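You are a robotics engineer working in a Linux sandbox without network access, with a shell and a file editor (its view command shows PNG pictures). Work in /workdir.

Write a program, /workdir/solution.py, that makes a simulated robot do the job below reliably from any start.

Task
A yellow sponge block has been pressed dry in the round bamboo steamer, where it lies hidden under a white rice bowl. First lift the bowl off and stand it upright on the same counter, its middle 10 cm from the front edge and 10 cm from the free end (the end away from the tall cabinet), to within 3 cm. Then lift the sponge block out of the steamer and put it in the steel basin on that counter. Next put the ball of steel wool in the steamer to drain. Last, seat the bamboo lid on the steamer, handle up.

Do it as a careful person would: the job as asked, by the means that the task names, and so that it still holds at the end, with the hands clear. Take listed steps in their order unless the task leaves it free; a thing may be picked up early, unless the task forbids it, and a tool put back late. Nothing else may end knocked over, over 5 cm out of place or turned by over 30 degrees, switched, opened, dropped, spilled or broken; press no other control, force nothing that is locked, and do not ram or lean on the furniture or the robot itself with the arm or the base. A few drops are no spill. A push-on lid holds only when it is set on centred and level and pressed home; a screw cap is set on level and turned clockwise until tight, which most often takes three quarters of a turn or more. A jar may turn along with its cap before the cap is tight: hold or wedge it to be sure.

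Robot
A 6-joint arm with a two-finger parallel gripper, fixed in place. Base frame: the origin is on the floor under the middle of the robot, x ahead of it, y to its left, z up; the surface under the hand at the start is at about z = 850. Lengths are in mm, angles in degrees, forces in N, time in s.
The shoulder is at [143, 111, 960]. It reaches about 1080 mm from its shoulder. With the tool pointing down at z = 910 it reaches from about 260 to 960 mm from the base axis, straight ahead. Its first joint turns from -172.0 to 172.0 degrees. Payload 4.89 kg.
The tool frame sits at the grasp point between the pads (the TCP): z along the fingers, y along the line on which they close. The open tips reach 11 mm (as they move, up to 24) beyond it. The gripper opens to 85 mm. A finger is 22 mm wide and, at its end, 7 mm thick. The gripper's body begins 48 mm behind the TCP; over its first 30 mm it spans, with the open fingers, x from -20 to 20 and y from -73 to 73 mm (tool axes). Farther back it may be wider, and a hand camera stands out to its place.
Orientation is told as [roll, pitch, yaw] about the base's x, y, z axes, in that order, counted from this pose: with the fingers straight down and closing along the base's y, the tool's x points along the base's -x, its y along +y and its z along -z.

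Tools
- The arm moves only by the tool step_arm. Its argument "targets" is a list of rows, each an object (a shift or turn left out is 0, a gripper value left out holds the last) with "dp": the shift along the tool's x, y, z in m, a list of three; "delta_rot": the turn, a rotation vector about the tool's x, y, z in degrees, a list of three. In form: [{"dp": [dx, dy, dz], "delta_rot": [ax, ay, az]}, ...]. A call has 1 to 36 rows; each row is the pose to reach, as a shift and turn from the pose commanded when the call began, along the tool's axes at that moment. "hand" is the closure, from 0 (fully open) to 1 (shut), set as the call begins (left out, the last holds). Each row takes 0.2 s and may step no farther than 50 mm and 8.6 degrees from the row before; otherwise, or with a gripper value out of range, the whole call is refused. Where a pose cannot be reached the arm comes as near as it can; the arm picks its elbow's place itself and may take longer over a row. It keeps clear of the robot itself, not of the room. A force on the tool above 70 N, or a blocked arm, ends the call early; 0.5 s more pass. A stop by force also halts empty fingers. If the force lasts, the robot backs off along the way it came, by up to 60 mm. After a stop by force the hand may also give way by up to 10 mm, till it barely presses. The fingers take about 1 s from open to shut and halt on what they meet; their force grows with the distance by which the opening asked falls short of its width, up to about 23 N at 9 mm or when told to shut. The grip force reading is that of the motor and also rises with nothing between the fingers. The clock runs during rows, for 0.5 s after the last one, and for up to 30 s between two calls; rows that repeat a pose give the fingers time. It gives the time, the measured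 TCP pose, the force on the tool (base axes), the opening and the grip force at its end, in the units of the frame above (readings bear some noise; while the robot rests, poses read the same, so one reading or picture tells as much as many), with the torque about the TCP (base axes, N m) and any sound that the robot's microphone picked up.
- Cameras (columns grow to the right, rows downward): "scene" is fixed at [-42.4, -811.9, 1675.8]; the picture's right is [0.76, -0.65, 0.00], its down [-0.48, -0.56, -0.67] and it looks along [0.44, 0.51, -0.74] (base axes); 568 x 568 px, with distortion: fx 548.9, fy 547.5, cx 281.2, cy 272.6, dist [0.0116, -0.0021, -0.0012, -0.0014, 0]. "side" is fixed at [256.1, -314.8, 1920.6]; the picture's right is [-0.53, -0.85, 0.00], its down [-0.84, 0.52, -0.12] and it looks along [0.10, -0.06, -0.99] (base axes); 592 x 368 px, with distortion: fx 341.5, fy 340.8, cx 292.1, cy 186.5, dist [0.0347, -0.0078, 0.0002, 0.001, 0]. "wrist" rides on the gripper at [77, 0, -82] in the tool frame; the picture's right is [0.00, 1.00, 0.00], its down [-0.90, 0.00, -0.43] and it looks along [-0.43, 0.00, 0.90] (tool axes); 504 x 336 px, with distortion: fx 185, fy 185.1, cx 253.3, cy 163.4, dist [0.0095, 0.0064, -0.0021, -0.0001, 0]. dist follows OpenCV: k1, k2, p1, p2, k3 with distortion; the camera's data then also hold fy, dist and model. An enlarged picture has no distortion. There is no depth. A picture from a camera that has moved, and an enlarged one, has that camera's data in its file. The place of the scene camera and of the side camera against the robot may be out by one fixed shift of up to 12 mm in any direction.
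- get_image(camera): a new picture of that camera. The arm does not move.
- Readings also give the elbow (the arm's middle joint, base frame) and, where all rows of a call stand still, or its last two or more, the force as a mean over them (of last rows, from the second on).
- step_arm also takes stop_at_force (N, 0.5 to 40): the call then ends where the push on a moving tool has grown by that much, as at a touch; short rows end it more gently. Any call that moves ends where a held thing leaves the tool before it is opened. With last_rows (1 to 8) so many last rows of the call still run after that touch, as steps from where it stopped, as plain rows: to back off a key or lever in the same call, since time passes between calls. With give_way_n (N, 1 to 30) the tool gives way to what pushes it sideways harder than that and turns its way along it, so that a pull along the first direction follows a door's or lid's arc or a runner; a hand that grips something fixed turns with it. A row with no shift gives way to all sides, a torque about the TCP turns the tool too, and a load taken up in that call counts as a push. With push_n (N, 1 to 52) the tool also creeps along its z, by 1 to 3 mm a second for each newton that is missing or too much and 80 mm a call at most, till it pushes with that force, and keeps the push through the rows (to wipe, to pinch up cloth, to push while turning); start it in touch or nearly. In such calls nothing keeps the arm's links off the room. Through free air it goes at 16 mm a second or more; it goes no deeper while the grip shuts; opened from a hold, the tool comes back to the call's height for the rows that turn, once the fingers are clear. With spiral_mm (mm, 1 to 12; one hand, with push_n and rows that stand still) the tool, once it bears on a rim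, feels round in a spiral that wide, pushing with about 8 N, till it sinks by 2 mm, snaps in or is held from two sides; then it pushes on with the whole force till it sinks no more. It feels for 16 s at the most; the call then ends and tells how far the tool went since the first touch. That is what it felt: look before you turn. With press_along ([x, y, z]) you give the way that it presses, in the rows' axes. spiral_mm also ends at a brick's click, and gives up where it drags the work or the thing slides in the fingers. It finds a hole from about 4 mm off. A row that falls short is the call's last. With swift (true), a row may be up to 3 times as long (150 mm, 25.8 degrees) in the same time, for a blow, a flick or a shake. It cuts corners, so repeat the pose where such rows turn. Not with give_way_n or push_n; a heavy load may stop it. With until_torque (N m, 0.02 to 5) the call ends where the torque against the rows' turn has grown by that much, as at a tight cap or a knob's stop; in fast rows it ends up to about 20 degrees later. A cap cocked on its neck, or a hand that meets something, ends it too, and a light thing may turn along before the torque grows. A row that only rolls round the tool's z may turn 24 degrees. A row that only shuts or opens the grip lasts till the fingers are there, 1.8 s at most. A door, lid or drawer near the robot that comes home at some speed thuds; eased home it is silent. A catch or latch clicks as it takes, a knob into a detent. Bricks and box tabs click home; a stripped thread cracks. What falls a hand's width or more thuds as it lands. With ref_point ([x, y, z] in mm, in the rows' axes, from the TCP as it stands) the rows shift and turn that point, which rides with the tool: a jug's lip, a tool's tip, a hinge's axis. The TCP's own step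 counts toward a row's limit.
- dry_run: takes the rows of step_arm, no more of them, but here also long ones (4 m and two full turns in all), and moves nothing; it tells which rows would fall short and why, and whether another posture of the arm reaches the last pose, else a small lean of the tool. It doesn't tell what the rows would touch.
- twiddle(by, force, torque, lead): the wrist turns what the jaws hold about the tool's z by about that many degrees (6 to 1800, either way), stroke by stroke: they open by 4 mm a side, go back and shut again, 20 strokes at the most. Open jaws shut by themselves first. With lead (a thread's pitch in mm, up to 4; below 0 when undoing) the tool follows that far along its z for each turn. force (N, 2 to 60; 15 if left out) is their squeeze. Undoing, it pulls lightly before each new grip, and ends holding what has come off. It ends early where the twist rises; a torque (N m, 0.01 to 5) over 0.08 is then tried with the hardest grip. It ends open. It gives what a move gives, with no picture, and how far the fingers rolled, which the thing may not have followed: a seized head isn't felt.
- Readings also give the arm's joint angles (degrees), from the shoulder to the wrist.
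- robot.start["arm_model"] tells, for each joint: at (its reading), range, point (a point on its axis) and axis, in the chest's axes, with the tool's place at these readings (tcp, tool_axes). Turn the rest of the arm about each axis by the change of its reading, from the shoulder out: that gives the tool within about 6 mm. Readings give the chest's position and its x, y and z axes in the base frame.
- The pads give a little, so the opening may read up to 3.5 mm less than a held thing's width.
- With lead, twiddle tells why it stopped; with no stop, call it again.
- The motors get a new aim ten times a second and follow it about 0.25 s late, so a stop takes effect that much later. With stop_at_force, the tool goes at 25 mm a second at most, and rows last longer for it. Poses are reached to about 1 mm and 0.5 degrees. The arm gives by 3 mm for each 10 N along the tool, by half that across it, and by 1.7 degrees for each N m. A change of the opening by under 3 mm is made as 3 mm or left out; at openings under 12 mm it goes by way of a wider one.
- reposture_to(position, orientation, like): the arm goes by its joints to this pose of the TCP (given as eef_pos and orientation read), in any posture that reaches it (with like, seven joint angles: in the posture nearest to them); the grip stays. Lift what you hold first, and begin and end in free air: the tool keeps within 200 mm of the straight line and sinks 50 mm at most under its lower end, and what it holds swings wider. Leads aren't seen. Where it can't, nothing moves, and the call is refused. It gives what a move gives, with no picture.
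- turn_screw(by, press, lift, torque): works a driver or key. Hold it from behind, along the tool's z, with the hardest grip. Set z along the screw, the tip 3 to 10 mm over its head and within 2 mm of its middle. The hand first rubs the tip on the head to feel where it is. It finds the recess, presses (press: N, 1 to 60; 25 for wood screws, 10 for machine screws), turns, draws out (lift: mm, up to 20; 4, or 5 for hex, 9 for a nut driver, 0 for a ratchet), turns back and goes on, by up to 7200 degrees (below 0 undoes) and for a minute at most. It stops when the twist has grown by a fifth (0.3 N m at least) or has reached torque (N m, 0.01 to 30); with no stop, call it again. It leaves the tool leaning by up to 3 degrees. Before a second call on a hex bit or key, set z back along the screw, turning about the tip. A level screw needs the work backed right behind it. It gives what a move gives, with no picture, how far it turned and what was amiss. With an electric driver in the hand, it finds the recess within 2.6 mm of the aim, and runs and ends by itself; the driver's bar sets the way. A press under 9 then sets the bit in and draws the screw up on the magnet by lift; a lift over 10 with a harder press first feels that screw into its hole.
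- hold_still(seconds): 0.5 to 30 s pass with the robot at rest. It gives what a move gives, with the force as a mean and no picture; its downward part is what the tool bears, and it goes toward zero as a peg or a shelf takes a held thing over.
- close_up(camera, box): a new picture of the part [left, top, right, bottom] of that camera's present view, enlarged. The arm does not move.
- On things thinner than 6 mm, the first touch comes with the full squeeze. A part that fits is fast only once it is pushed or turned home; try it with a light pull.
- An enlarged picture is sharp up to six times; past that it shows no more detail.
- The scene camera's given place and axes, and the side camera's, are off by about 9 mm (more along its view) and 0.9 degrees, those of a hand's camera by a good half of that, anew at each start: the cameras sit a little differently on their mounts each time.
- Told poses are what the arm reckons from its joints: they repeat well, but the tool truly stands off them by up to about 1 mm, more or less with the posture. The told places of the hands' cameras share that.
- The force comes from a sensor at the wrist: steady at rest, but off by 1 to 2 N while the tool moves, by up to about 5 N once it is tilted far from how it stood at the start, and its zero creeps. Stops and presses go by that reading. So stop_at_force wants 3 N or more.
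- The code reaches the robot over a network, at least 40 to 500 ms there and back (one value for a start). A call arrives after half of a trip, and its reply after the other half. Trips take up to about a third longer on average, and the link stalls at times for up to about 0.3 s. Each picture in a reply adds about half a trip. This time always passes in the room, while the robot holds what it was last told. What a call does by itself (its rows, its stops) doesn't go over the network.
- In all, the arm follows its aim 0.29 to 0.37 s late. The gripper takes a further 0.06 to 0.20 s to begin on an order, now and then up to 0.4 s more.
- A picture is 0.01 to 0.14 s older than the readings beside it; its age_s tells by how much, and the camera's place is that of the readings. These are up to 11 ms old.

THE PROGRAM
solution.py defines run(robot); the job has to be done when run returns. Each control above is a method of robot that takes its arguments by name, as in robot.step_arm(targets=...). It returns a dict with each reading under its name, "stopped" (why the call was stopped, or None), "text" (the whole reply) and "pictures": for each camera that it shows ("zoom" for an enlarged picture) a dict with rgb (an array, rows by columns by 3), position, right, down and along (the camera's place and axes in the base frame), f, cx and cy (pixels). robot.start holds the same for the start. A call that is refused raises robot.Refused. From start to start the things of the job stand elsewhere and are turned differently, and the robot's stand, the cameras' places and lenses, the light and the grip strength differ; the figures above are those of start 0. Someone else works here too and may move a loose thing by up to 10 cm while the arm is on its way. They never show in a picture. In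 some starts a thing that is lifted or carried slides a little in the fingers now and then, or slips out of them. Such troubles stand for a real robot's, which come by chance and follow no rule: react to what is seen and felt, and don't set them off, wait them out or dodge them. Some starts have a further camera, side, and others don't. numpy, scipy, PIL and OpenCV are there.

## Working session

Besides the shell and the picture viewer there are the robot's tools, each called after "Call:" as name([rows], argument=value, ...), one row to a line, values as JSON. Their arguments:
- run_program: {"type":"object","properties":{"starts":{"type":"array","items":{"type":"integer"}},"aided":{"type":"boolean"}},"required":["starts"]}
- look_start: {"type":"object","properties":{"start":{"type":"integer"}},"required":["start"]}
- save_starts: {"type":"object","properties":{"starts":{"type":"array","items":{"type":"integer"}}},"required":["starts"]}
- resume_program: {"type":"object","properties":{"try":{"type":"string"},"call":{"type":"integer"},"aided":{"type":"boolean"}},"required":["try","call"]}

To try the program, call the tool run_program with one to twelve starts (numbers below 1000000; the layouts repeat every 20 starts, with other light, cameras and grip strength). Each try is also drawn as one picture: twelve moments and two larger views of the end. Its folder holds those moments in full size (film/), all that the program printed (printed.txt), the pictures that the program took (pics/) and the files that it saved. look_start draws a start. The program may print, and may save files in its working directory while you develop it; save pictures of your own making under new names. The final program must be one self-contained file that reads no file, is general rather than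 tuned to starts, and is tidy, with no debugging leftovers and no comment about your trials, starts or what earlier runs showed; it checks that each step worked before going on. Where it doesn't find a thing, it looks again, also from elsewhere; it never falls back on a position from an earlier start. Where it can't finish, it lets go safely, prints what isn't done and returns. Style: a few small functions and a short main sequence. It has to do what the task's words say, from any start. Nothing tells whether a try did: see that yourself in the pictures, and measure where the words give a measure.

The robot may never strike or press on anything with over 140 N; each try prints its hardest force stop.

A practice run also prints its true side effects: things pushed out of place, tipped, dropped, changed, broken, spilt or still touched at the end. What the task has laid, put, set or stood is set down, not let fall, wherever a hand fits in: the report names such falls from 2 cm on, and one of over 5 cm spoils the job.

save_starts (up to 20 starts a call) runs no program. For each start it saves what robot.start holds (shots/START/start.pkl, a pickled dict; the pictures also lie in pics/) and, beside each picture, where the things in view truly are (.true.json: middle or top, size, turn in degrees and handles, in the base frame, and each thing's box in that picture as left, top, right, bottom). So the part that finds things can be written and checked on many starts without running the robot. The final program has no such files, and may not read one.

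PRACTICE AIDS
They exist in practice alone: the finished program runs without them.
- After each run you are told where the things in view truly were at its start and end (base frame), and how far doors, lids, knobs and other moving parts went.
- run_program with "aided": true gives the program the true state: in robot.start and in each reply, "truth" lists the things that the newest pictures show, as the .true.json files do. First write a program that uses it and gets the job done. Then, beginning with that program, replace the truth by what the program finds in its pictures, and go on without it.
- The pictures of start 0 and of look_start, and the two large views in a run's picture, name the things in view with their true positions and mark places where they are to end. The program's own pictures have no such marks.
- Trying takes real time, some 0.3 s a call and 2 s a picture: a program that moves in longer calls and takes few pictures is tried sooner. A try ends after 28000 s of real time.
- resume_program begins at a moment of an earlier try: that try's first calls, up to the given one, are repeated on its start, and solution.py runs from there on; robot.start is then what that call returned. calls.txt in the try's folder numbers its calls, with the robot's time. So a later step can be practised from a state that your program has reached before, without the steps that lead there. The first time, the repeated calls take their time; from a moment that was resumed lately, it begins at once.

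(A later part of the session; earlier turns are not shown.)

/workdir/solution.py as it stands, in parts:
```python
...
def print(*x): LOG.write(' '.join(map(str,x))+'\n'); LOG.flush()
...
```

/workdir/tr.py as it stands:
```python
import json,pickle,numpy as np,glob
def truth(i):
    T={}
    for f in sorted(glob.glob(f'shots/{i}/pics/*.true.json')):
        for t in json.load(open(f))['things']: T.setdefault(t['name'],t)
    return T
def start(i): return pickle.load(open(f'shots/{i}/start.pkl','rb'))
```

View /workdir/start0/pics/000_scene.png

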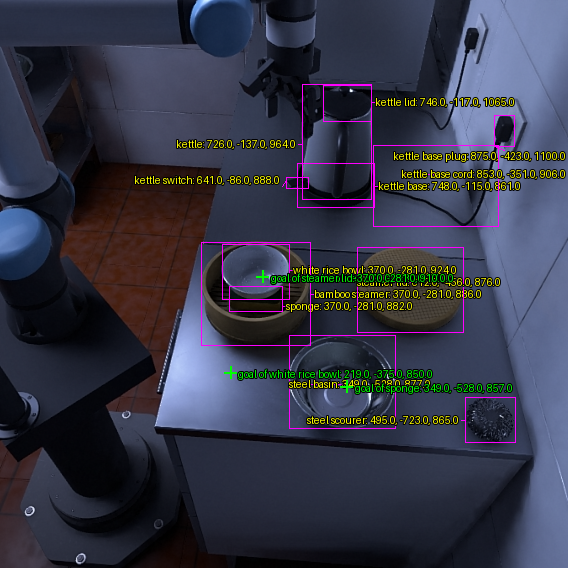

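```bash
cd /workdir && sed -n '/^def job/,$p' runs/006_start1/solution.py; cat runs/006_start1/log.txt | cut -c1-200 | head -70; cat mont.py show.py; python -c "
from tr import *
import json
T=truth(0)
for k,v in T.items(): print(k,{a:b for a,b in v.items() if a not in('name','box')})
s=start(0); print({k:v for k,v in s.items() if k not in ('pictures','text')})"
```

```text
def job(a):
    B='white rice bowl';L='steamer lid'; M='bamboo steamer';W='steel scourer';S='sponge';N='steel basin'
    c=np.array(a.T['top of the drawer unit']['top']); goal=c+200*unit(135)+114*unit(225)
    m=a.at(M); mid=(m+a.at(L))/2; az=np.degrees(np.arctan2(mid[1],mid[0]))
    a.go([a.p[0],a.p[1],1230])
    for n,p in dict(v1=m-30*unit(az),v2=mid+130*unit(az-90),v3=mid+130*unit(az)).items():
        a.go([*p[:2],1230],tool(az)); a.snap(n)
    for n,dy in dict(c1=75,c2=0,c3=-75).items():
        m=a.at(M); p=m+25*unit(az+dy); a.go([*p[:2],1070],tool(az+dy)); a.snap(n)
    b=a.at(B); side=225; lean=21; R=tool(-45,lean,side)
    a.go([*b[:2],1040],tool(-45)); a.snap('bowl',show=B)
    for k in range(2):
        b=a.at(B); rim=b+26.5*UP+58*unit(side); g=rim+R[:,2]*2
        a.go(g-60*R[:,2],R,hand=.5); a.snap('bowl2',show=B)
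    a.go(g,R,stop_at_force=6); a.grip(0)
    a.go(a.p+45*UP,step=15); chk(a); a.snap('bheld',show=B)
    off=a.p-a.at(B)
    a.go([*(goal+off)[:2],a.p[2]],step=25); chk(a); a.snap('bheld2',show=B)
    a.go(goal+off+(26.5+20)*UP,step=20); chk(a)
    a.go(goal+off+(26.5-10)*UP,step=3,stop_at_force=4)
    a.grip(36); a.go(a.p-60*a.R[:,2],step=20)
    a.go([*goal[:2],1030],tool(-45),hand=0); a.snap('bdown',show=B)
    s=a.at(S); a.go([*s[:2],1030]); a.snap('sp',show=S)
    s=a.at(S); k=np.array(a.T[S]['corners']); e=k[1]-k[0]; 
    if np.linalg.norm(e)<75: e=k[2]-k[1]
    yaw=(np.degrees(np.arctan2(e[1],e[0]))+135)%180-135
    a.go([*s[:2],960],tool(yaw)); a.snap('sp2',show=S); s=a.at(S); a.go([*s[:2],960]); a.go([*s[:2],895],tool(yaw),stop_at_force=6); a.grip(0)
    a.go(a.p+75*UP,step=20); chk(a); a.snap('spheld',show=S)
    n=a.at(N); a.go([*n[:2],a.p[2]],step=25); chk(a); a.snap('spheld2',show=N); n=a.at(N); a.go([*n[:2],a.p[2]],step=25); chk(a)
    a.go([*n[:2],900],step=20); chk(a); a.go([*n[:2],860],step=3,stop_at_force=4)
    a.grip(75); a.go([*n[:2],1030]); a.grip(85); a.snap('basin',show=S)
    w=a.at(W); R=tool(-45,15,135)
    p=w+50*unit(135); a.go([*p[:2],1030],tool(-45)); a.snap('wool',show=W)
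    for k in range(2):
        w=a.at(W); w[2]=879
        a.go(w-70*R[:,2],R); a.snap('wool2',show=W)
    a.go(w,R,stop_at_force=6); a.grip(0)
    a.go(a.p-30*R[:,2]+60*UP,step=20); chk(a); a.snap('wheld',show=W)
    m=a.at(M); a.go([*m[:2],a.p[2]],tool(-45),step=25); chk(a); a.snap('wheld2',show=M); m=a.at(M); a.go([*m[:2],a.p[2]],step=25); chk(a)
    a.go([*m[:2],920],step=20); chk(a); a.go([*m[:2],880],step=3,stop_at_force=4)
    a.grip(85); a.go([*a.p[:2],1030]); a.snap('st',show=W)
    l=a.at(L); a.go([*l[:2],1030]); a.snap('lid',show=L)
    for k in range(2):
        l=a.at(L); yaw=(a.T[L]['yaw']+135)%180-135
        a.go([*l[:2],950],tool(yaw),hand=.55); a.snap('lid2',show=L)
    a.go([*l[:2],916],step=10,stop_at_force=4); a.grip(0); z=a.p[2]
    a.go(a.p+90*UP,step=15); chk(a); a.snap('lheld',show=L)
    off=a.p-a.at(L); m=a.at(M); t=m+off
    a.go([*t[:2],z+90],step=25); chk(a); a.snap('lheld2',show=L); a.zoom('lz',m+40*UP,150,M)
    t=a.at(M)+a.p-a.at(L); a.go([*t[:2],z+80],step=25); chk(a); a.go([*t[:2],z+50],step=2,stop_at_force=4); print('dz',a.p[2]-z); a.snap('lseat',show=L)
    a.grip(35); a.go(a.p+100*UP); a.grip(85); a.snap('end',show=L); a.snap('ends','scene')
go [ 439. -348. 1230.] -> [439.5, -347.5, 1229.5] [0.0, 0.0, 0.0]  F [-0.3, -0.1, -0.7] [0.02, -0.04, 0.0] w 85.3 0.1 j -57.6 -57.6 []
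go [ 321. -358. 1230.] -> [320.6, -357.9, 1230.2] [0.1, -0.2, -45.6]  F [-0.1, -0.2, -0.2] [0.03, -0.02, 0.03] w 85.3 0.0 j -71.6 -26.0 []
go [ 375. -569. 1230.] -> [374.5, -569.2, 1229.9] [0.0, 0.3, -45.5]  F [-0.4, -0.3, -0.4] [0.03, -0.08, -0.01] w 85.3 0.0 j -72.9 -27.4 []
go [ 558. -571. 1230.] -> [549.2, -570.3, 1228.6] [0.0, -0.3, -46.0]  F [-0.2, 0.0, -0.5] [0.0, -0.06, 0.01] w 85.3 0.0 j -59.7 -13.7 []
go [ 364. -367. 1070.] -> [362.3, -367.0, 1070.3] [0.0, 0.0, 29.6]  F [-0.1, -0.4, -0.1] [0.05, -0.03, 0.03] w 85.3 0.1 j -66.9 -96.5 []
go [ 359. -397. 1070.] -> [359.8, -397.2, 1070.2] [-0.2, 0.0, -45.5]  F [-0.1, 0.4, -1.0] [-0.06, -0.01, 0.03] w 85.3 0.0 j -68.5 -22.9 []
go [ 329. -401. 1070.] -> [328.7, -400.1, 1070.3] [0.0, 0.0, -120.8]  F [0.1, 0.1, -0.2] [-0.01, 0.01, 0.02] w 85.3 0.1 j -72.2 48.5 []
go [ 342. -379. 1040.] -> [342.7, -379.9, 1039.4] [-0.1, 0.1, -45.2]  F [0.0, 0.3, -0.2] [-0.06, -0.01, 0.04] w 85.3 0.0 j -69.7 -24.6 []
    bowl {'centre': [342.0, -379.0, 924.0], 'size': [122.0, 122.0, 53.0], 'yaw': 135.0, 'tilt': 0, 'foot_top_z': [898.0, 951.0]}
go [ 286. -435. 1005.] -> [285.5, -434.4, 1004.5] [21.3, -0.1, -44.8]  F [-1.5, 0.2, -1.0] [-0.01, -0.27, -0.05] w 42.4 0.0 j -86.6 -43.8 []
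    bowl2 {'centre': [342.0, -379.0, 924.0], 'size': [122.0, 122.0, 53.0], 'yaw': 135.0, 'tilt': 0, 'foot_top_z': [898.0, 951.0]}
go [ 286. -435. 1005.] -> [287.3, -434.5, 1004.4] [20.8, 0.0, -44.8]  F [-0.5, 0.2, -1.5] [0.0, -0.15, -0.02] w 42.4 0.0 j -86.2 -43.3 []
    bowl2 {'centre': [342.0, -379.0, 924.0], 'size': [122.0, 122.0, 53.0], 'yaw': 135.0, 'tilt': 0, 'foot_top_z': [898.0, 951.0]}
go [ 301. -420.  949.] -> [301.7, -419.4, 948.4] [20.9, 0.1, -45.3]  F [-1.1, 0.0, -1.3] [0.03, -0.23, -0.01] w 42.4 0.0 j -84.5 -41.1 []
grip 0 -> [301.7, -419.5, 948.5] [20.9, 0.0, -45.3]  F [-1.3, 0.3, -1.6] [-0.04, -0.18, -0.03] w 5.2 28.0 j -84.5 -41.2 []
go [ 302. -420.  994.] -> [301.0, -419.8, 994.3] [20.8, 0.0, -45.3]  F [-0.3, 0.0, -3.4] [-0.03, -0.07, -0.03] w 5.2 27.9 j -84.6 -41.2 []
    bheld {'centre': [342.0, -379.0, 970.0], 'size': [122.0, 122.0, 53.0], 'yaw': 135.0, 'tilt': 0, 'foot_top_z': [943.0, 997.0]}
go [ 142. -522.  994.] -> [142.1, -522.3, 993.1] [21.2, 0.0, -45.3]  F [-0.9, 0.5, -2.8] [-0.12, -0.14, -0.06] w 5.2 28.6 j -101.3 -57.9 []
    bheld2 {'centre': [183.0, -482.0, 970.0], 'size': [122.0, 122.0, 53.0], 'yaw': 135.0, 'tilt': 0, 'foot_top_z': [942.0, 997.0]}
go [ 142. -522.  921.] -> [142.2, -522.1, 921.2] [21.2, -0.1, -45.3]  F [-0.8, 0.0, -2.9] [-0.05, -0.15, -0.01] w 5.2 28.1 j -101.3 -57.9 []
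go [ 142. -522.  891.] -> [141.9, -522.5, 900.2] [21.2, -0.1, -45.3] stopped in row 10: the force on the tool F [-1.2, 0.0, -1.8] [-0.08, -0.18, -0.05] w 5.2 27.5 j -101.3 -57.9 []
grip 36 -> [141.9, -522.5, 900.2] [21.2, -0.1, -45.3]  F [-1.2, 0.5, -1.4] [-0.04, -0.26, -0.06] w 35.9 0.1 j -101.3 -57.9 []
go [ 126. -538.  956.] -> [126.4, -536.6, 956.4] [21.1, -0.1, -45.3]  F [-0.6, -0.2, -1.7] [0.09, -0.17, 0.02] w 35.9 0.0 j -102.6 -59.0 []
go [ 183. -481. 1030.] -> [182.8, -481.4, 1030.4] [0.0, 0.1, -44.9]  F [-0.2, -0.3, -0.5] [0.03, -0.05, 0.01] w 84.8 0.1 j -91.3 -46.4 []
    bdown {'centre': [183.0, -481.0, 877.0], 'size': [122.0, 122.0, 53.0], 'yaw': 135.0, 'tilt': 0, 'foot_top_z': [850.0, 903.0]}
go [ 342. -379. 1030.] -> [342.8, -378.7, 1029.8] [-0.2, 0.1, -44.9]  F [0.2, 0.3, -0.4] [-0.03, 0.01, 0.01] w 84.8 0.1 j -69.6 -24.7 []
    sp {'centre': [342.0, -379.0, 882.0], 'corners': [[289.0, -368.0, 869.0], [353.0, -432.0, 869.0], [395.0, -390.0, 895.0], [332.0, -326.0, 869.0]], 'top_z': 898.0}
go [ 342. -379.  960.] -> [342.6, -379.8, 960.3] [0.1, 0.1, -44.9]  F [-0.1, 0.2, -0.3] [-0.04, -0.01, 0.03] w 84.8 0.0 j -69.8 -24.9 []
    sp2 {'centre': [342.0, -379.0, 882.0], 'corners': [[289.0, -368.0, 869.0], [353.0, -432.0, 869.0], [395.0, -390.0, 895.0], [332.0, -326.0, 869.0]], 'top_z': 898.0}
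go [ 342. -379.  960.] -> [341.3, -379.3, 959.9] [0.0, 0.0, -44.9]  F [-0.1, 0.1, -0.5] [-0.02, -0.02, 0.02] w 84.8 0.0 j -70.0 -25.1 []
go [ 342. -379.  895.] -> [341.9, -378.4, 894.6] [0.0, 0.0, -44.9]  F [-0.6, -0.2, -0.5] [0.03, -0.09, 0.02] w 84.8 0.1 j -69.8 -25.0 []
grip 0 -> [342.0, -379.1, 898.8] [0.0, -0.3, -45.2]  F [-0.3, 0.7, 10.2] [0.03, -0.03, 0.01] w 21.3 27.6 j -69.9 -24.7 []
go [ 342. -379.  974.] -> [342.6, -378.6, 969.4] [0.1, -0.2, -45.2]  F [-0.2, 0.3, -1.3] [-0.05, -0.05, 0.01] w 20.0 25.0 j -69.8 -24.6 []
    spheld {'centre': [343.0, -379.0, 945.0], 'corners': [[294.0, -368.0, 940.0], [347.0, -429.0, 935.0], [393.0, -384.0, 935.0], [332.0, -330.0, 940.0]], 'top_z': 966.0}
go [ 321. -626.  969.] -> [320.6, -626.4, 968.4] [0.1, 0.0, -45.3]  F [-1.0, 0.1, -0.4] [-0.07, -0.12, -0.02] w 6.8 22.7 j -78.8 -33.6 []
    spheld2 {'centre': [321.0, -626.0, 877.0], 'size': [171.0, 171.0, 54.0], 'yaw': 135.0, 'tilt': 0, 'foot_top_z': [850.0, 904.0]}
go [ 321. -626.  968.] -> [321.6, -625.9, 968.5] [0.1, 0.0, -45.3]  F [-0.6, 0.2, -0.2] [-0.08, -0.08, 0.0] w 6.8 22.0 j -78.8 -33.5 []
go [ 321. -626.  900.] -> [321.7, -626.5, 903.5] [0.1, -0.2, -45.3]  F [0.6, 0.2, 7.1] [-0.02, -0.05, -0.07] w 6.8 22.9 j -78.8 -33.5 []
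go [ 321. -626.  860.] -> [321.7, -626.6, 903.7] [0.1, -0.5, -45.5] stopped in row 4: the force on the tool  F [0.6, 0.7, 6.1] [-0.05, -0.03, -0.07] w 6.8 21.8 j -78.9 -33.4 []
grip 75 -> [321.5, -627.8, 904.9] [0.1, -0.5, -45.6]  F [-0.8, 0.0, -0.3] [-0.02, -0.11, -0.01] w 75.1 0.1 j -78.8 -33.2 []
go [ 321. -626. 1030.] -> [321.3, -624.6, 1026.2] [0.1, 0.0, -45.2]  F [-0.8, -0.2, -0.6] [0.0, -0.12, -0.04] w 75.1 0.2 j -78.7 -33.6 []
grip 85 -> [321.3, -624.7, 1026.1] [0.0, -0.1, -45.2]  F [-0.6, 0.0, -0.4] [-0.04, -0.1, -0.03] w 85.3 0.0 j -78.7 -33.5 []
    basin {'centre': [349.0, -612.0, 1006.0], 'corners': [[304.0, -635.0, 1014.0], [385.0, -649.0, 993.0], [393.0, -586.0, 1007.0], [313.0, -572.0, 997.0]], 'top_z': 1031.0}
go [ 392. -693. 1030.] -> [391.5, -692.7, 1030.3] [0.0, 0.0, -45.2]  F [-0.2, -0.1, -0.2] [-0.06, -0.05, -0.05] w 85.3 0.0 j -74.5 -29.2 []
    wool {'centre': [427.0, -728.0, 865.0], 'corners': [[408.0, -749.0, 867.0], [447.0, -749.0, 867.0], [450.0, -708.0, 863.0], [408.0, -705.0, 863.0]], 'top_z': 881.0}
go [ 414. -715.  947.] -> [414.6, -714.4, 946.5] [0.0, -14.4, -44.7]  F [0.6, 1.5, 0.0] [-0.18, 0.18, 0.04] w 85.3 0.1 j -75.5 -30.0 []
    wool2 {'centre': [427.0, -728.0, 865.0], 'corners': [[408.0, -749.0, 867.0], [447.0, -749.0, 867.0], [450.0, -708.0, 863.0], [408.0, -705.0, 863.0]], 'top_z': 881.0}
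go [ 414. -715.  947.] -> [413.8, -716.0, 946.3] [0.2, -15.4, -45.2]  F [1.1, 1.8, 0.0] [-0.2, 0.28, -0.01] w 85.3 0.1 j -75.8 -29.7 []
    wool2 {'centre': [427.0, -728.0, 865.0], 'corners': [[408.0, -749.0, 867.0], [447.0, -749.0, 867.0], [450.0, -708.0, 863.0], [408.0, -705.0, 863.0]], 'top_z': 881.0}
go [ 427. -728.  879.] -> [427.0, -727.6, 880.7] [0.1, -15.4, -45.1]  F [-0.2, 1.9, 3.9] [-0.01, -0.1, 0.04] w 85.3 0.2 j -75.0 -29.1 []
grip 0 -> [427.2, -728.3, 888.8] [-0.1, -15.7, -44.6]  F [0.2, 3.1, 17.9] [-0.13, 0.12, 0.01] w 18.5 26.2 j -75.0 -29.5 []
go [ 422. -723.  978.] -> [422.5, -722.4, 967.9] [0.3, -15.2, -44.8]  F [1.0, 1.7, -0.4] [-0.21, 0.09, -0.06] w 17.2 22.1 j -75.3 -29.6 []
    wheld {'centre': [400.0, -745.0, 865.0], 'corners': [[399.0, -773.0, 867.0], [430.0, -745.0, 869.0], [401.0, -714.0, 864.0], [371.0, -740.0, 864.0]], 'top_z': 881.0}
go [ 342. -379.  968.] -> [343.4, -379.1, 967.6] [-0.1, 0.4, -45.2]  F [-0.3, -0.7, 0.5] [0.04, -0.11, 0.0] w 17.2 21.9 j -69.5 -24.3 []
    wheld2 {'centre': [307.0, -287.0, 886.0], 'size': [200.0, 200.0, 71.0], 'yaw': 142.0, 'tilt': 0, 'foot_top_z': [850.0, 921.0]}
go [ 307. -287.  968.] -> [306.6, -287.5, 966.7] [-0.1, 0.4, -45.2]  F [0.2, -0.2, 0.2] [0.04, 0.02, 0.03] w 17.2 21.8 j -69.9 -24.7 []
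go [ 307. -287.  920.] -> [307.8, -286.8, 920.4] [-0.2, 0.0, -45.2]  F [-0.3, 0.1, 0.0] [0.0, -0.07, 0.03] w 17.2 21.5 j -69.7 -24.6 ['heard:thud']
go [ 307. -287.  880.] -> [306.6, -287.1, 901.7] [-0.2, -0.1, -45.2] stopped in row 9: the force on the tool  F [-1.2, 0.5, 1.7] [-0.03, -0.08, 0.0] w 16.9 21.1 j -70.0 -24.8 []
grip 85 -> [306.5, -286.8, 901.2] [-0.2, -0.1, -45.1]  F [-0.3, 0.0, -0.3] [0.01, -0.05, 0.02] w 85.3 0.1 j -70.0 -24.9 []
go [ 306. -287. 1030.] -> [307.2, -286.6, 1029.6] [-0.3, -0.1, -45.1]  F [0.1, 0.0, -0.8] [0.03, 0.0, -0.01] w 85.3 0.1 j -69.8 -24.6 []
    st {'centre': [400.0, -745.0, 865.0], 'corners': [[399.0, -773.0, 867.0], [430.0, -745.0, 869.0], [401.0, -714.0, 864.0], [371.0, -740.0, 864.0]], 'top_z': 881.0}
go [ 593. -577. 1030.] -> [592.8, -577.5, 1028.4] [-0.3, 0.2, -45.1]  F [-0.1, 0.2, -0.1] [-0.02, -0.05, 0.01] w 85.3 0.1 j -57.0 -11.9 []
    lid {'centre': [593.0, -577.0, 876.0], 'size': [200.0, 200.0, 51.0], 'yaw': -53.0, 'tilt': 0, 'foot_top_z': [850.0, 901.0], 'handles': [[593.0, -577.0, 900.0]]}
go [ 593. -577.  950.] -> [593.2, -577.2, 950.3] [-0.2, -0.3, -53.1]  F [-0.3, 0.2, -0.7] [-0.03, -0.06, 0.02] w 38.0 0.1 j -57.0 -3.9 []
    lid2 {'centre': [593.0, -577.0, 876.0], 'size': [200.0, 200.0, 51.0], 'yaw': -53.0, 'tilt': 0, 'foot_top_z': [850.0, 901.0], 'handles': [[593.0, -577.0, 900.0]]}
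go [ 593. -577.  950.] -> [593.2, -577.2, 950.4] [0.3, 0.2, -53.1]  F [-0.7, 0.0, -0.8] [0.01, -0.11, 0.01] w 38.0 0.1 j -57.2 -4.1 []
    lid2 {'centre': [593.0, -577.0, 876.0], 'size': [200.0, 200.0, 51.0], 'yaw': -53.0, 'tilt': 0, 'foot_top_z': [850.0, 901.0], 'handles': [[593.0, -577.0, 900.0]]}
go [ 593. -577.  916.] -> [592.6, -577.6, 915.4] [0.3, 0.2, -53.1]  F [-0.3, 0.2, 0.0] [-0.02, -0.06, 0.02] w 38.0 0.2 j -57.2 -4.2 []
grip 0 -> [592.6, -577.6, 915.5] [0.3, 0.2, -53.1]  F [0.3, 0.1, -0.1] [-0.01, -0.01, 0.04] w 8.1 29.8 j -57.2 -4.2 []
go [ 593. -578. 1006.] -> [592.5, -577.2, 1005.3] [0.3, 0.2, -53.1]  F [-0.2, -0.1, -1.6] [-0.01, -0.02, 0.0] w 8.1 29.2 j -57.2 -4.1 []
import sys,cv2,numpy as np
def mont(ims,out,cols=3,names=None):
    H=max(i.shape[0] for i in ims);W=max(i.shape[1] for i in ims)
    ims=[cv2.copyMakeBorder(np.ascontiguousarray(i),0,H-i.shape[0],0,W-i.shape[1],0) for i in ims]
    if names:
        for i,n in zip(ims,names): cv2.putText(i,str(n),(4,16),0,.5,(0,255,255),1)
    while len(ims)%cols: ims.append(ims[0]*0)
    cv2.imwrite(out,np.vstack([np.hstack(ims[k:k+cols]) for k in range(0,len(ims),cols)]))
if __name__=='__main__':
    fs=sys.argv[3:]; mont([cv2.imread(f) for f in fs],sys.argv[1],int(sys.argv[2]),['/'.join(f.split('/')[-3::2]) for f in fs])
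import sys,pickle,cv2,numpy as np
from mont import mont
o=pickle.load(open(sys.argv[1]+'/out.pkl','rb')); ks=sys.argv[3:] or list(o)
def br(im):
    im=im[:,:,::-1].astype(np.float32); im=(255*(im/255)**0.7).astype(np.uint8)
    return cv2.resize(im,None,fx=400/im.shape[1],fy=400/im.shape[1],interpolation=cv2.INTER_AREA)
mont([br(o[k]['rgb']) for k in ks],'pics/a.png',int(sys.argv[2]),ks)
white rice bowl {'centre': [370.0, -281.0, 924.0], 'size': [122.0, 122.0, 53.0], 'yaw': 135.0, 'tilt': 0, 'foot_top_z': [898.0, 951.0]}
top of the drawer unit {'top': [441.0, -436.0, 850.0], 'size': [560.0, 400.0], 'yaw': 135.0}
sponge {'centre': [370.0, -281.0, 882.0], 'corners': [[317.0, -270.0, 869.0], [380.0, -334.0, 869.0], [423.0, -291.0, 869.0], [359.0, -228.0, 869.0]], 'top_z': 898.0}
steel basin {'centre': [349.0, -528.0, 877.0], 'size': [171.0, 171.0, 54.0], 'yaw': 135.0, 'tilt': 0, 'foot_top_z': [850.0, 904.0]}
steel scourer {'centre': [495.0, -723.0, 865.0], 'corners': [[467.0, -736.0, 869.0], [507.0, -751.0, 864.0], [523.0, -715.0, 864.0], [483.0, -697.0, 867.0]], 'top_z': 881.0}
bamboo steamer {'centre': [370.0, -281.0, 886.0], 'size': [200.0, 200.0, 71.0], 'yaw': 135.0, 'tilt': 0, 'foot_top_z': [850.0, 921.0]}
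steamer lid {'centre': [612.0, -456.0, 876.0], 'size': [200.0, 200.0, 51.0], 'yaw': 13.0, 'tilt': 0, 'foot_top_z': [850.0, 901.0], 'handles': [[612.0, -456.0, 900.0]]}
kettle lid {'centre': [746.0, -117.0, 1065.0], 'handles': [[757.0, -105.0, 1088.0]], 'moves': 'turns', 'axis': [0.71, -0.71, 0.0], 'pivot': [705.0, -158.0, 1065.0], 'now': -0.0, 'shut_open': [0.0, 82.0]}
kettle switch {'centre': [641.0, -86.0, 888.0], 'handles': [[636.0, -84.0, 892.0]], 'moves': 'turns', 'axis': [-0.26, -0.97, 0.0], 'pivot': [678.0, -96.0, 888.0], 'now': 0.0, 'shut_open': [0.0, 14.0]}
kettle {'centre': [726.0, -137.0, 964.0], 'size': [219.0, 156.0, 196.0], 'yaw': -135.0, 'tilt': 0, 'foot_top_z': [866.0, 1062.0], 'handles': [[660.0, -203.0, 979.0]]}
kettle base {'centre': [748.0, -115.0, 861.0], 'size': [179.0, 179.0, 23.0], 'yaw': -135.0, 'tilt': 0, 'foot_top_z': [850.0, 873.0]}
kettle base plug {'centre': [875.0, -423.0, 1100.0], 'size': [36.0, 40.0, 43.0], 'yaw': -135.0, 'tilt': 90, 'foot_top_z': [1080.0, 1120.0]}
kettle base cord {'centre': [853.0, -351.0, 906.0], 'corners': [[863.0, -425.0, 919.0], [865.0, -423.0, 970.0], [810.0, -177.0, 858.0], [810.0, -177.0, 858.0]], 'top_z': 1070.0}
{'stopped': None, 'clock': 0.0, 'eef_pos': [530.0, -183.3, 1141.6], 'orientation': [0.0, -0.1, 0.1], 'contact_force': [0.0, 0.0, 0.0], 'ft_torque': [0.0, 0.0, 0.0], 'width': 85.2, 'finger_force': 0.1, 'joint angles': [-36.7, -0.8, 0.0, 91.0, 90.3, 90.0, -36.8], 'elbow': [59.9, 8.9, 1385.0], 'chest position': [0.0, -0.0, 960.1], 'chest axes': [[1.0, 0.0, 0.0], [0.0, 1.0, 0.0], [0.0, 0.0, 1.0]], 'arm_model': {'at': [-36.73, -0.78, 0.0, 90.99, 90.26, 89.97, -36.79], 'range': [[-170.0, 170.0], [-95.0, 112.0], [0.0, 0.0], [2.0, 164.0], [-66.0, 273.0], [-170.0, 170.0], [-175.0, 175.0]], 'point': [[60.0, 0.0,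 0.0], [142.5, 110.6, 0.0], [142.5, 110.6, 0.0], [59.5, 9.1, 425.0], [373.7, -225.3, 423.5], [449.7, -123.5, 423.5], [529.9, -183.3, 323.6]], 'axis': [[0.0, 0.0, 1.0], [0.598, 0.8015, 0.0], [0.0, 0.0, 0.0], [0.598, 0.8015, 0.0], [-0.598, -0.8015, 0.0], [-0.8015, 0.598, -0.0009], [0.0011, -0.0001, -1.0]], 'slides': [False, False, False, False, False, False, False], 'tcp': [530.1, -183.3, 181.6], 'tool_axes': [[-1.0, -0.0011, -0.0011], [-0.0011, 1.0, -0.0001], [0.0011, -0.0001, -1.0]]}}
```

```bash
cd /workdir && python -c "
from tr import *
for i in range(20):
    s=start(i); T=truth(i); c=np.array(T['top of the drawer unit']['top']); r=2**-.5
    uv=lambda n:(np.array([[-r,r,0],[-r,-r,0]])@(np.array(T[n]['centre'])-c)).round().astype(int).tolist() if n in T else None
    print(i,s['chest position'],s['arm_model']['point'][0],s['eef_pos'],c[:2],[uv(n) for n in ('bamboo steamer','steamer lid','steel basin','steel scourer')],list(s['pictures']))
"; mkdir -p old && cp -r src old/src1; grep -h "left th" runs/*/log.txt runs/*/printed.txt | head -3; grep -h -i "left the" runs/*/calls.txt | head -3; head -c 1200 runs/007_start4/calls.txt; nproc
```

```text
0 [0.0, -0.0, 960.1] [60.0, 0.0, 0.0] [530.0, -183.3, 1141.6] [ 441. -436.] [[160, -59], [-135, -107], [0, 130], [-241, 165]] ['scene', 'wrist', 'side']
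1 [-0.1, 0.3, 960.1] [60.0, 0.0, 0.0] [439.4, -347.7, 1219.1] [ 405. -542.] [[160, -71], [-158, -108], [0, 119], [-147, 116]] ['scene', 'wrist', 'side']
2 [0.0, 0.1, 960.1] [60.0, 0.0, 0.0] [-10.1, -477.3, 1201.1] [ 405. -542.] [[160, -126], [-160, -126], [2, 104], [-153, 126]] ['scene', 'wrist', 'side']
3 [-0.1, 0.2, 960.0] [60.0, 0.0, 0.0] [544.5, -134.3, 1178.9] [ 405. -542.] [[131, -97], [-110, -110], [-11, 115], [-184, 93]] ['scene', 'wrist', 'side']
4 [0.1, -0.1, 960.1] [60.0, 0.0, 0.0] [0.4, -474.1, 1165.6] [ 441. -507.] [[161, -60], [-134, -115], [-57, 106], [-248, 88]] ['scene', 'wrist', 'side']
5 [-0.0, -0.1, 960.0] [60.0, 0.0, 0.0] [276.2, -357.6, 1170.0] [ 405. -472.] [[119, -98], [-154, -116], [-60, 117], [-245, 83]] ['scene', 'wrist', 'side']
6 [-0.0, -0.1, 960.0] [60.0, 0.0, 0.0] [263.9, -394.3, 1210.7] [ 441. -507.] [[118, -97], [-202, -97], [-71, 148], [-235, 58]] ['scene', 'wrist', 'side']
7 [-0.0, -0.2, 959.9] [60.0, 0.0, 0.0] [-8.7, -474.1, 1208.2] [ 441. -578.] [[161, -136], [-160, -136], [-53, 101], [-222, 164]] ['scene', 'wrist', 'side']
8 [0.1, -0.0, 960.0] [60.0, 0.0, 0.0] [557.5, -141.0, 1147.8] [ 441. -507.] [[161, -118], [-95, -139], [-58, 115], [-271, 49]] ['scene', 'wrist', 'side']
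9 [-0.1, 0.1, 960.2] [60.0, 0.0, 0.0] [526.0, -193.7, 1153.0] [ 370. -507.] [[160, -61], [-177, -110], [0, 129], [-187, 92]] ['scene', 'wrist', 'side']
10 [0.1, 0.0, 959.9] [60.0, 0.0, 0.0] [550.8, -103.6, 1211.0] [ 441. -436.] [[160, -130], [-198, -140], [24, 141], [-216, 72]] ['scene', 'wrist', 'side']
11 [-0.2, -0.2, 959.9] [60.0, 0.0, 0.0] [494.9, -263.0, 1193.2] [ 370. -507.] [[161, -138], [-161, -138], [-6, 76], [-232, 170]] ['scene', 'wrist', 'side']
12 [-0.0, -0.1, 960.1] [60.0, 0.0, 0.0] [216.0, -438.3, 1136.6] [ 476. -472.] [[193, -97], [-206, -59], [33, 93], [-182, 125]] ['scene', 'wrist', 'side']
13 [0.1, 0.1, 960.0] [60.0, 0.0, 0.0] [10.7, -560.3, 1140.1] [ 441. -507.] [[161, -129], [-160, -130], [1, 99], [-195, 153]] ['scene', 'wrist', 'side']
14 [-0.1, -0.0, 960.1] [60.0, 0.0, 0.0] [-5.6, -564.4, 1159.5] [ 476. -542.] [[132, -97], [-209, -127], [-28, 93], [-263, 79]] ['scene', 'wrist', 'side']
15 [-0.1, 0.2, 960.0] [60.0, 0.0, 0.0] [207.8, -457.0, 1146.6] [ 476. -472.] [[161, -127], [-135, -135], [-5, 95], [-199, 173]] ['scene', 'wrist', 'side']
16 [-0.1, -0.2, 960.1] [60.0, 0.0, 0.0] [550.8, -104.7, 1169.7] [ 476. -542.] [[121, -97], [-199, -97], [-18, 122], [-228, 86]] ['scene', 'wrist', 'side']
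17 [0.1, -0.1, 959.9] [60.0, 0.0, 0.0] [211.9, -509.5, 1155.1] [ 441. -507.] [[142, -97], [-177, -97], [-6, 129], [-242, 100]] ['scene', 'wrist', 'side']
18 [-0.1, -0.0, 960.0] [60.0, 0.0, 0.0] [143.8, -452.4, 1202.0] [ 441. -507.] [[200, -97], [-184, -95], [41, 93], [-214, 165]] ['scene', 'wrist', 'side']
19 [0.0, -0.1, 959.9] [60.0, 0.0, 0.0] [201.6, -429.7, 1194.5] [ 441. -578.] [[186, -97], [-50, -108], [14, 130], [-268, -83]] ['scene', 'wrist', 'side']
go [ 357. -274.  970.] -> [358.1, -278.0, 969.2] [0.3, -0.2, -45.1] stopped in row 5: the held thing left th F [0.4, -0.2, -0.2] [0.03, 0.03, 0.02] w 0.0 22.5 j -62.4 -17.3 []
stopped in row 5: the held thing left the tool; the commanded pose is now the measured one
go [ 326. -406.  968.] -> [325.6, -405.6, 967.1] [-0.1, -0.3, -45.2] stopped in row 5: the held thing left th F [0.5, 0.4, 0.4] [-0.04, 0.05, -0.01] w 0.0 14.7 j -72.9 -27.6 []
1 1.1 s step_arm
2 4.0 s step_arm
3 4.1 s get_image
4 6.4 s step_arm
5 6.5 s get_image
6 8.4 s step_arm
7 8.6 s get_image
8 11.5 s step_arm
9 11.7 s get_image
10 14.5 s step_arm
11 14.7 s get_image
12 17.6 s step_arm
13 17.7 s get_image
14 20.4 s step_arm
15 20.6 s get_image
16 22.1 s step_arm
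17 22.2 s get_image
18 23.3 s step_arm
19 23.5 s get_image
20 26.8 s step_arm
21 29.2 s step_arm
22 30.6 s step_arm
23 30.8 s get_image
24 33.3 s step_arm
25 33.4 s get_image
26 35.1 s step_arm
27 37.7 s step_arm
28 39.9 s step_arm
29 41.3 s step_arm
30 42.7 s step_arm
31 42.9 s get_image
32 44.8 s step_arm
33 44.9 s get_image
34 45.1 s get_image
35 45.4 s get_image
36 46.5 s step_arm
37 47.5 s step_arm
38 47.6 s get_image
39 49.1 s step_arm
40 51.9 s step_arm
41 54.3 s step_arm
42 54.5 s get_image
43 56.6 s step_arm
44 56.8 s get_image
45 58.4 s step_arm
46 60.2 s step_arm
47 65.9 s hold_still
48 66.1 s get_image
49 67.6 s step_arm
50 69.6 s step_arm
51 71.8 s step_arm
52 73.0 s step_arm
53 73.1 s get_image
54 74.4 s step_arm
55 75.5 s step_arm
56 75.6 s get_image
57 77.1 s step_arm
58 79.9 s step_arm
59 82.5 s step_arm
60 82.6 s get_image
61 84.7 s step_arm
62 84.9 s get_image
63 86.6 s ste2
```

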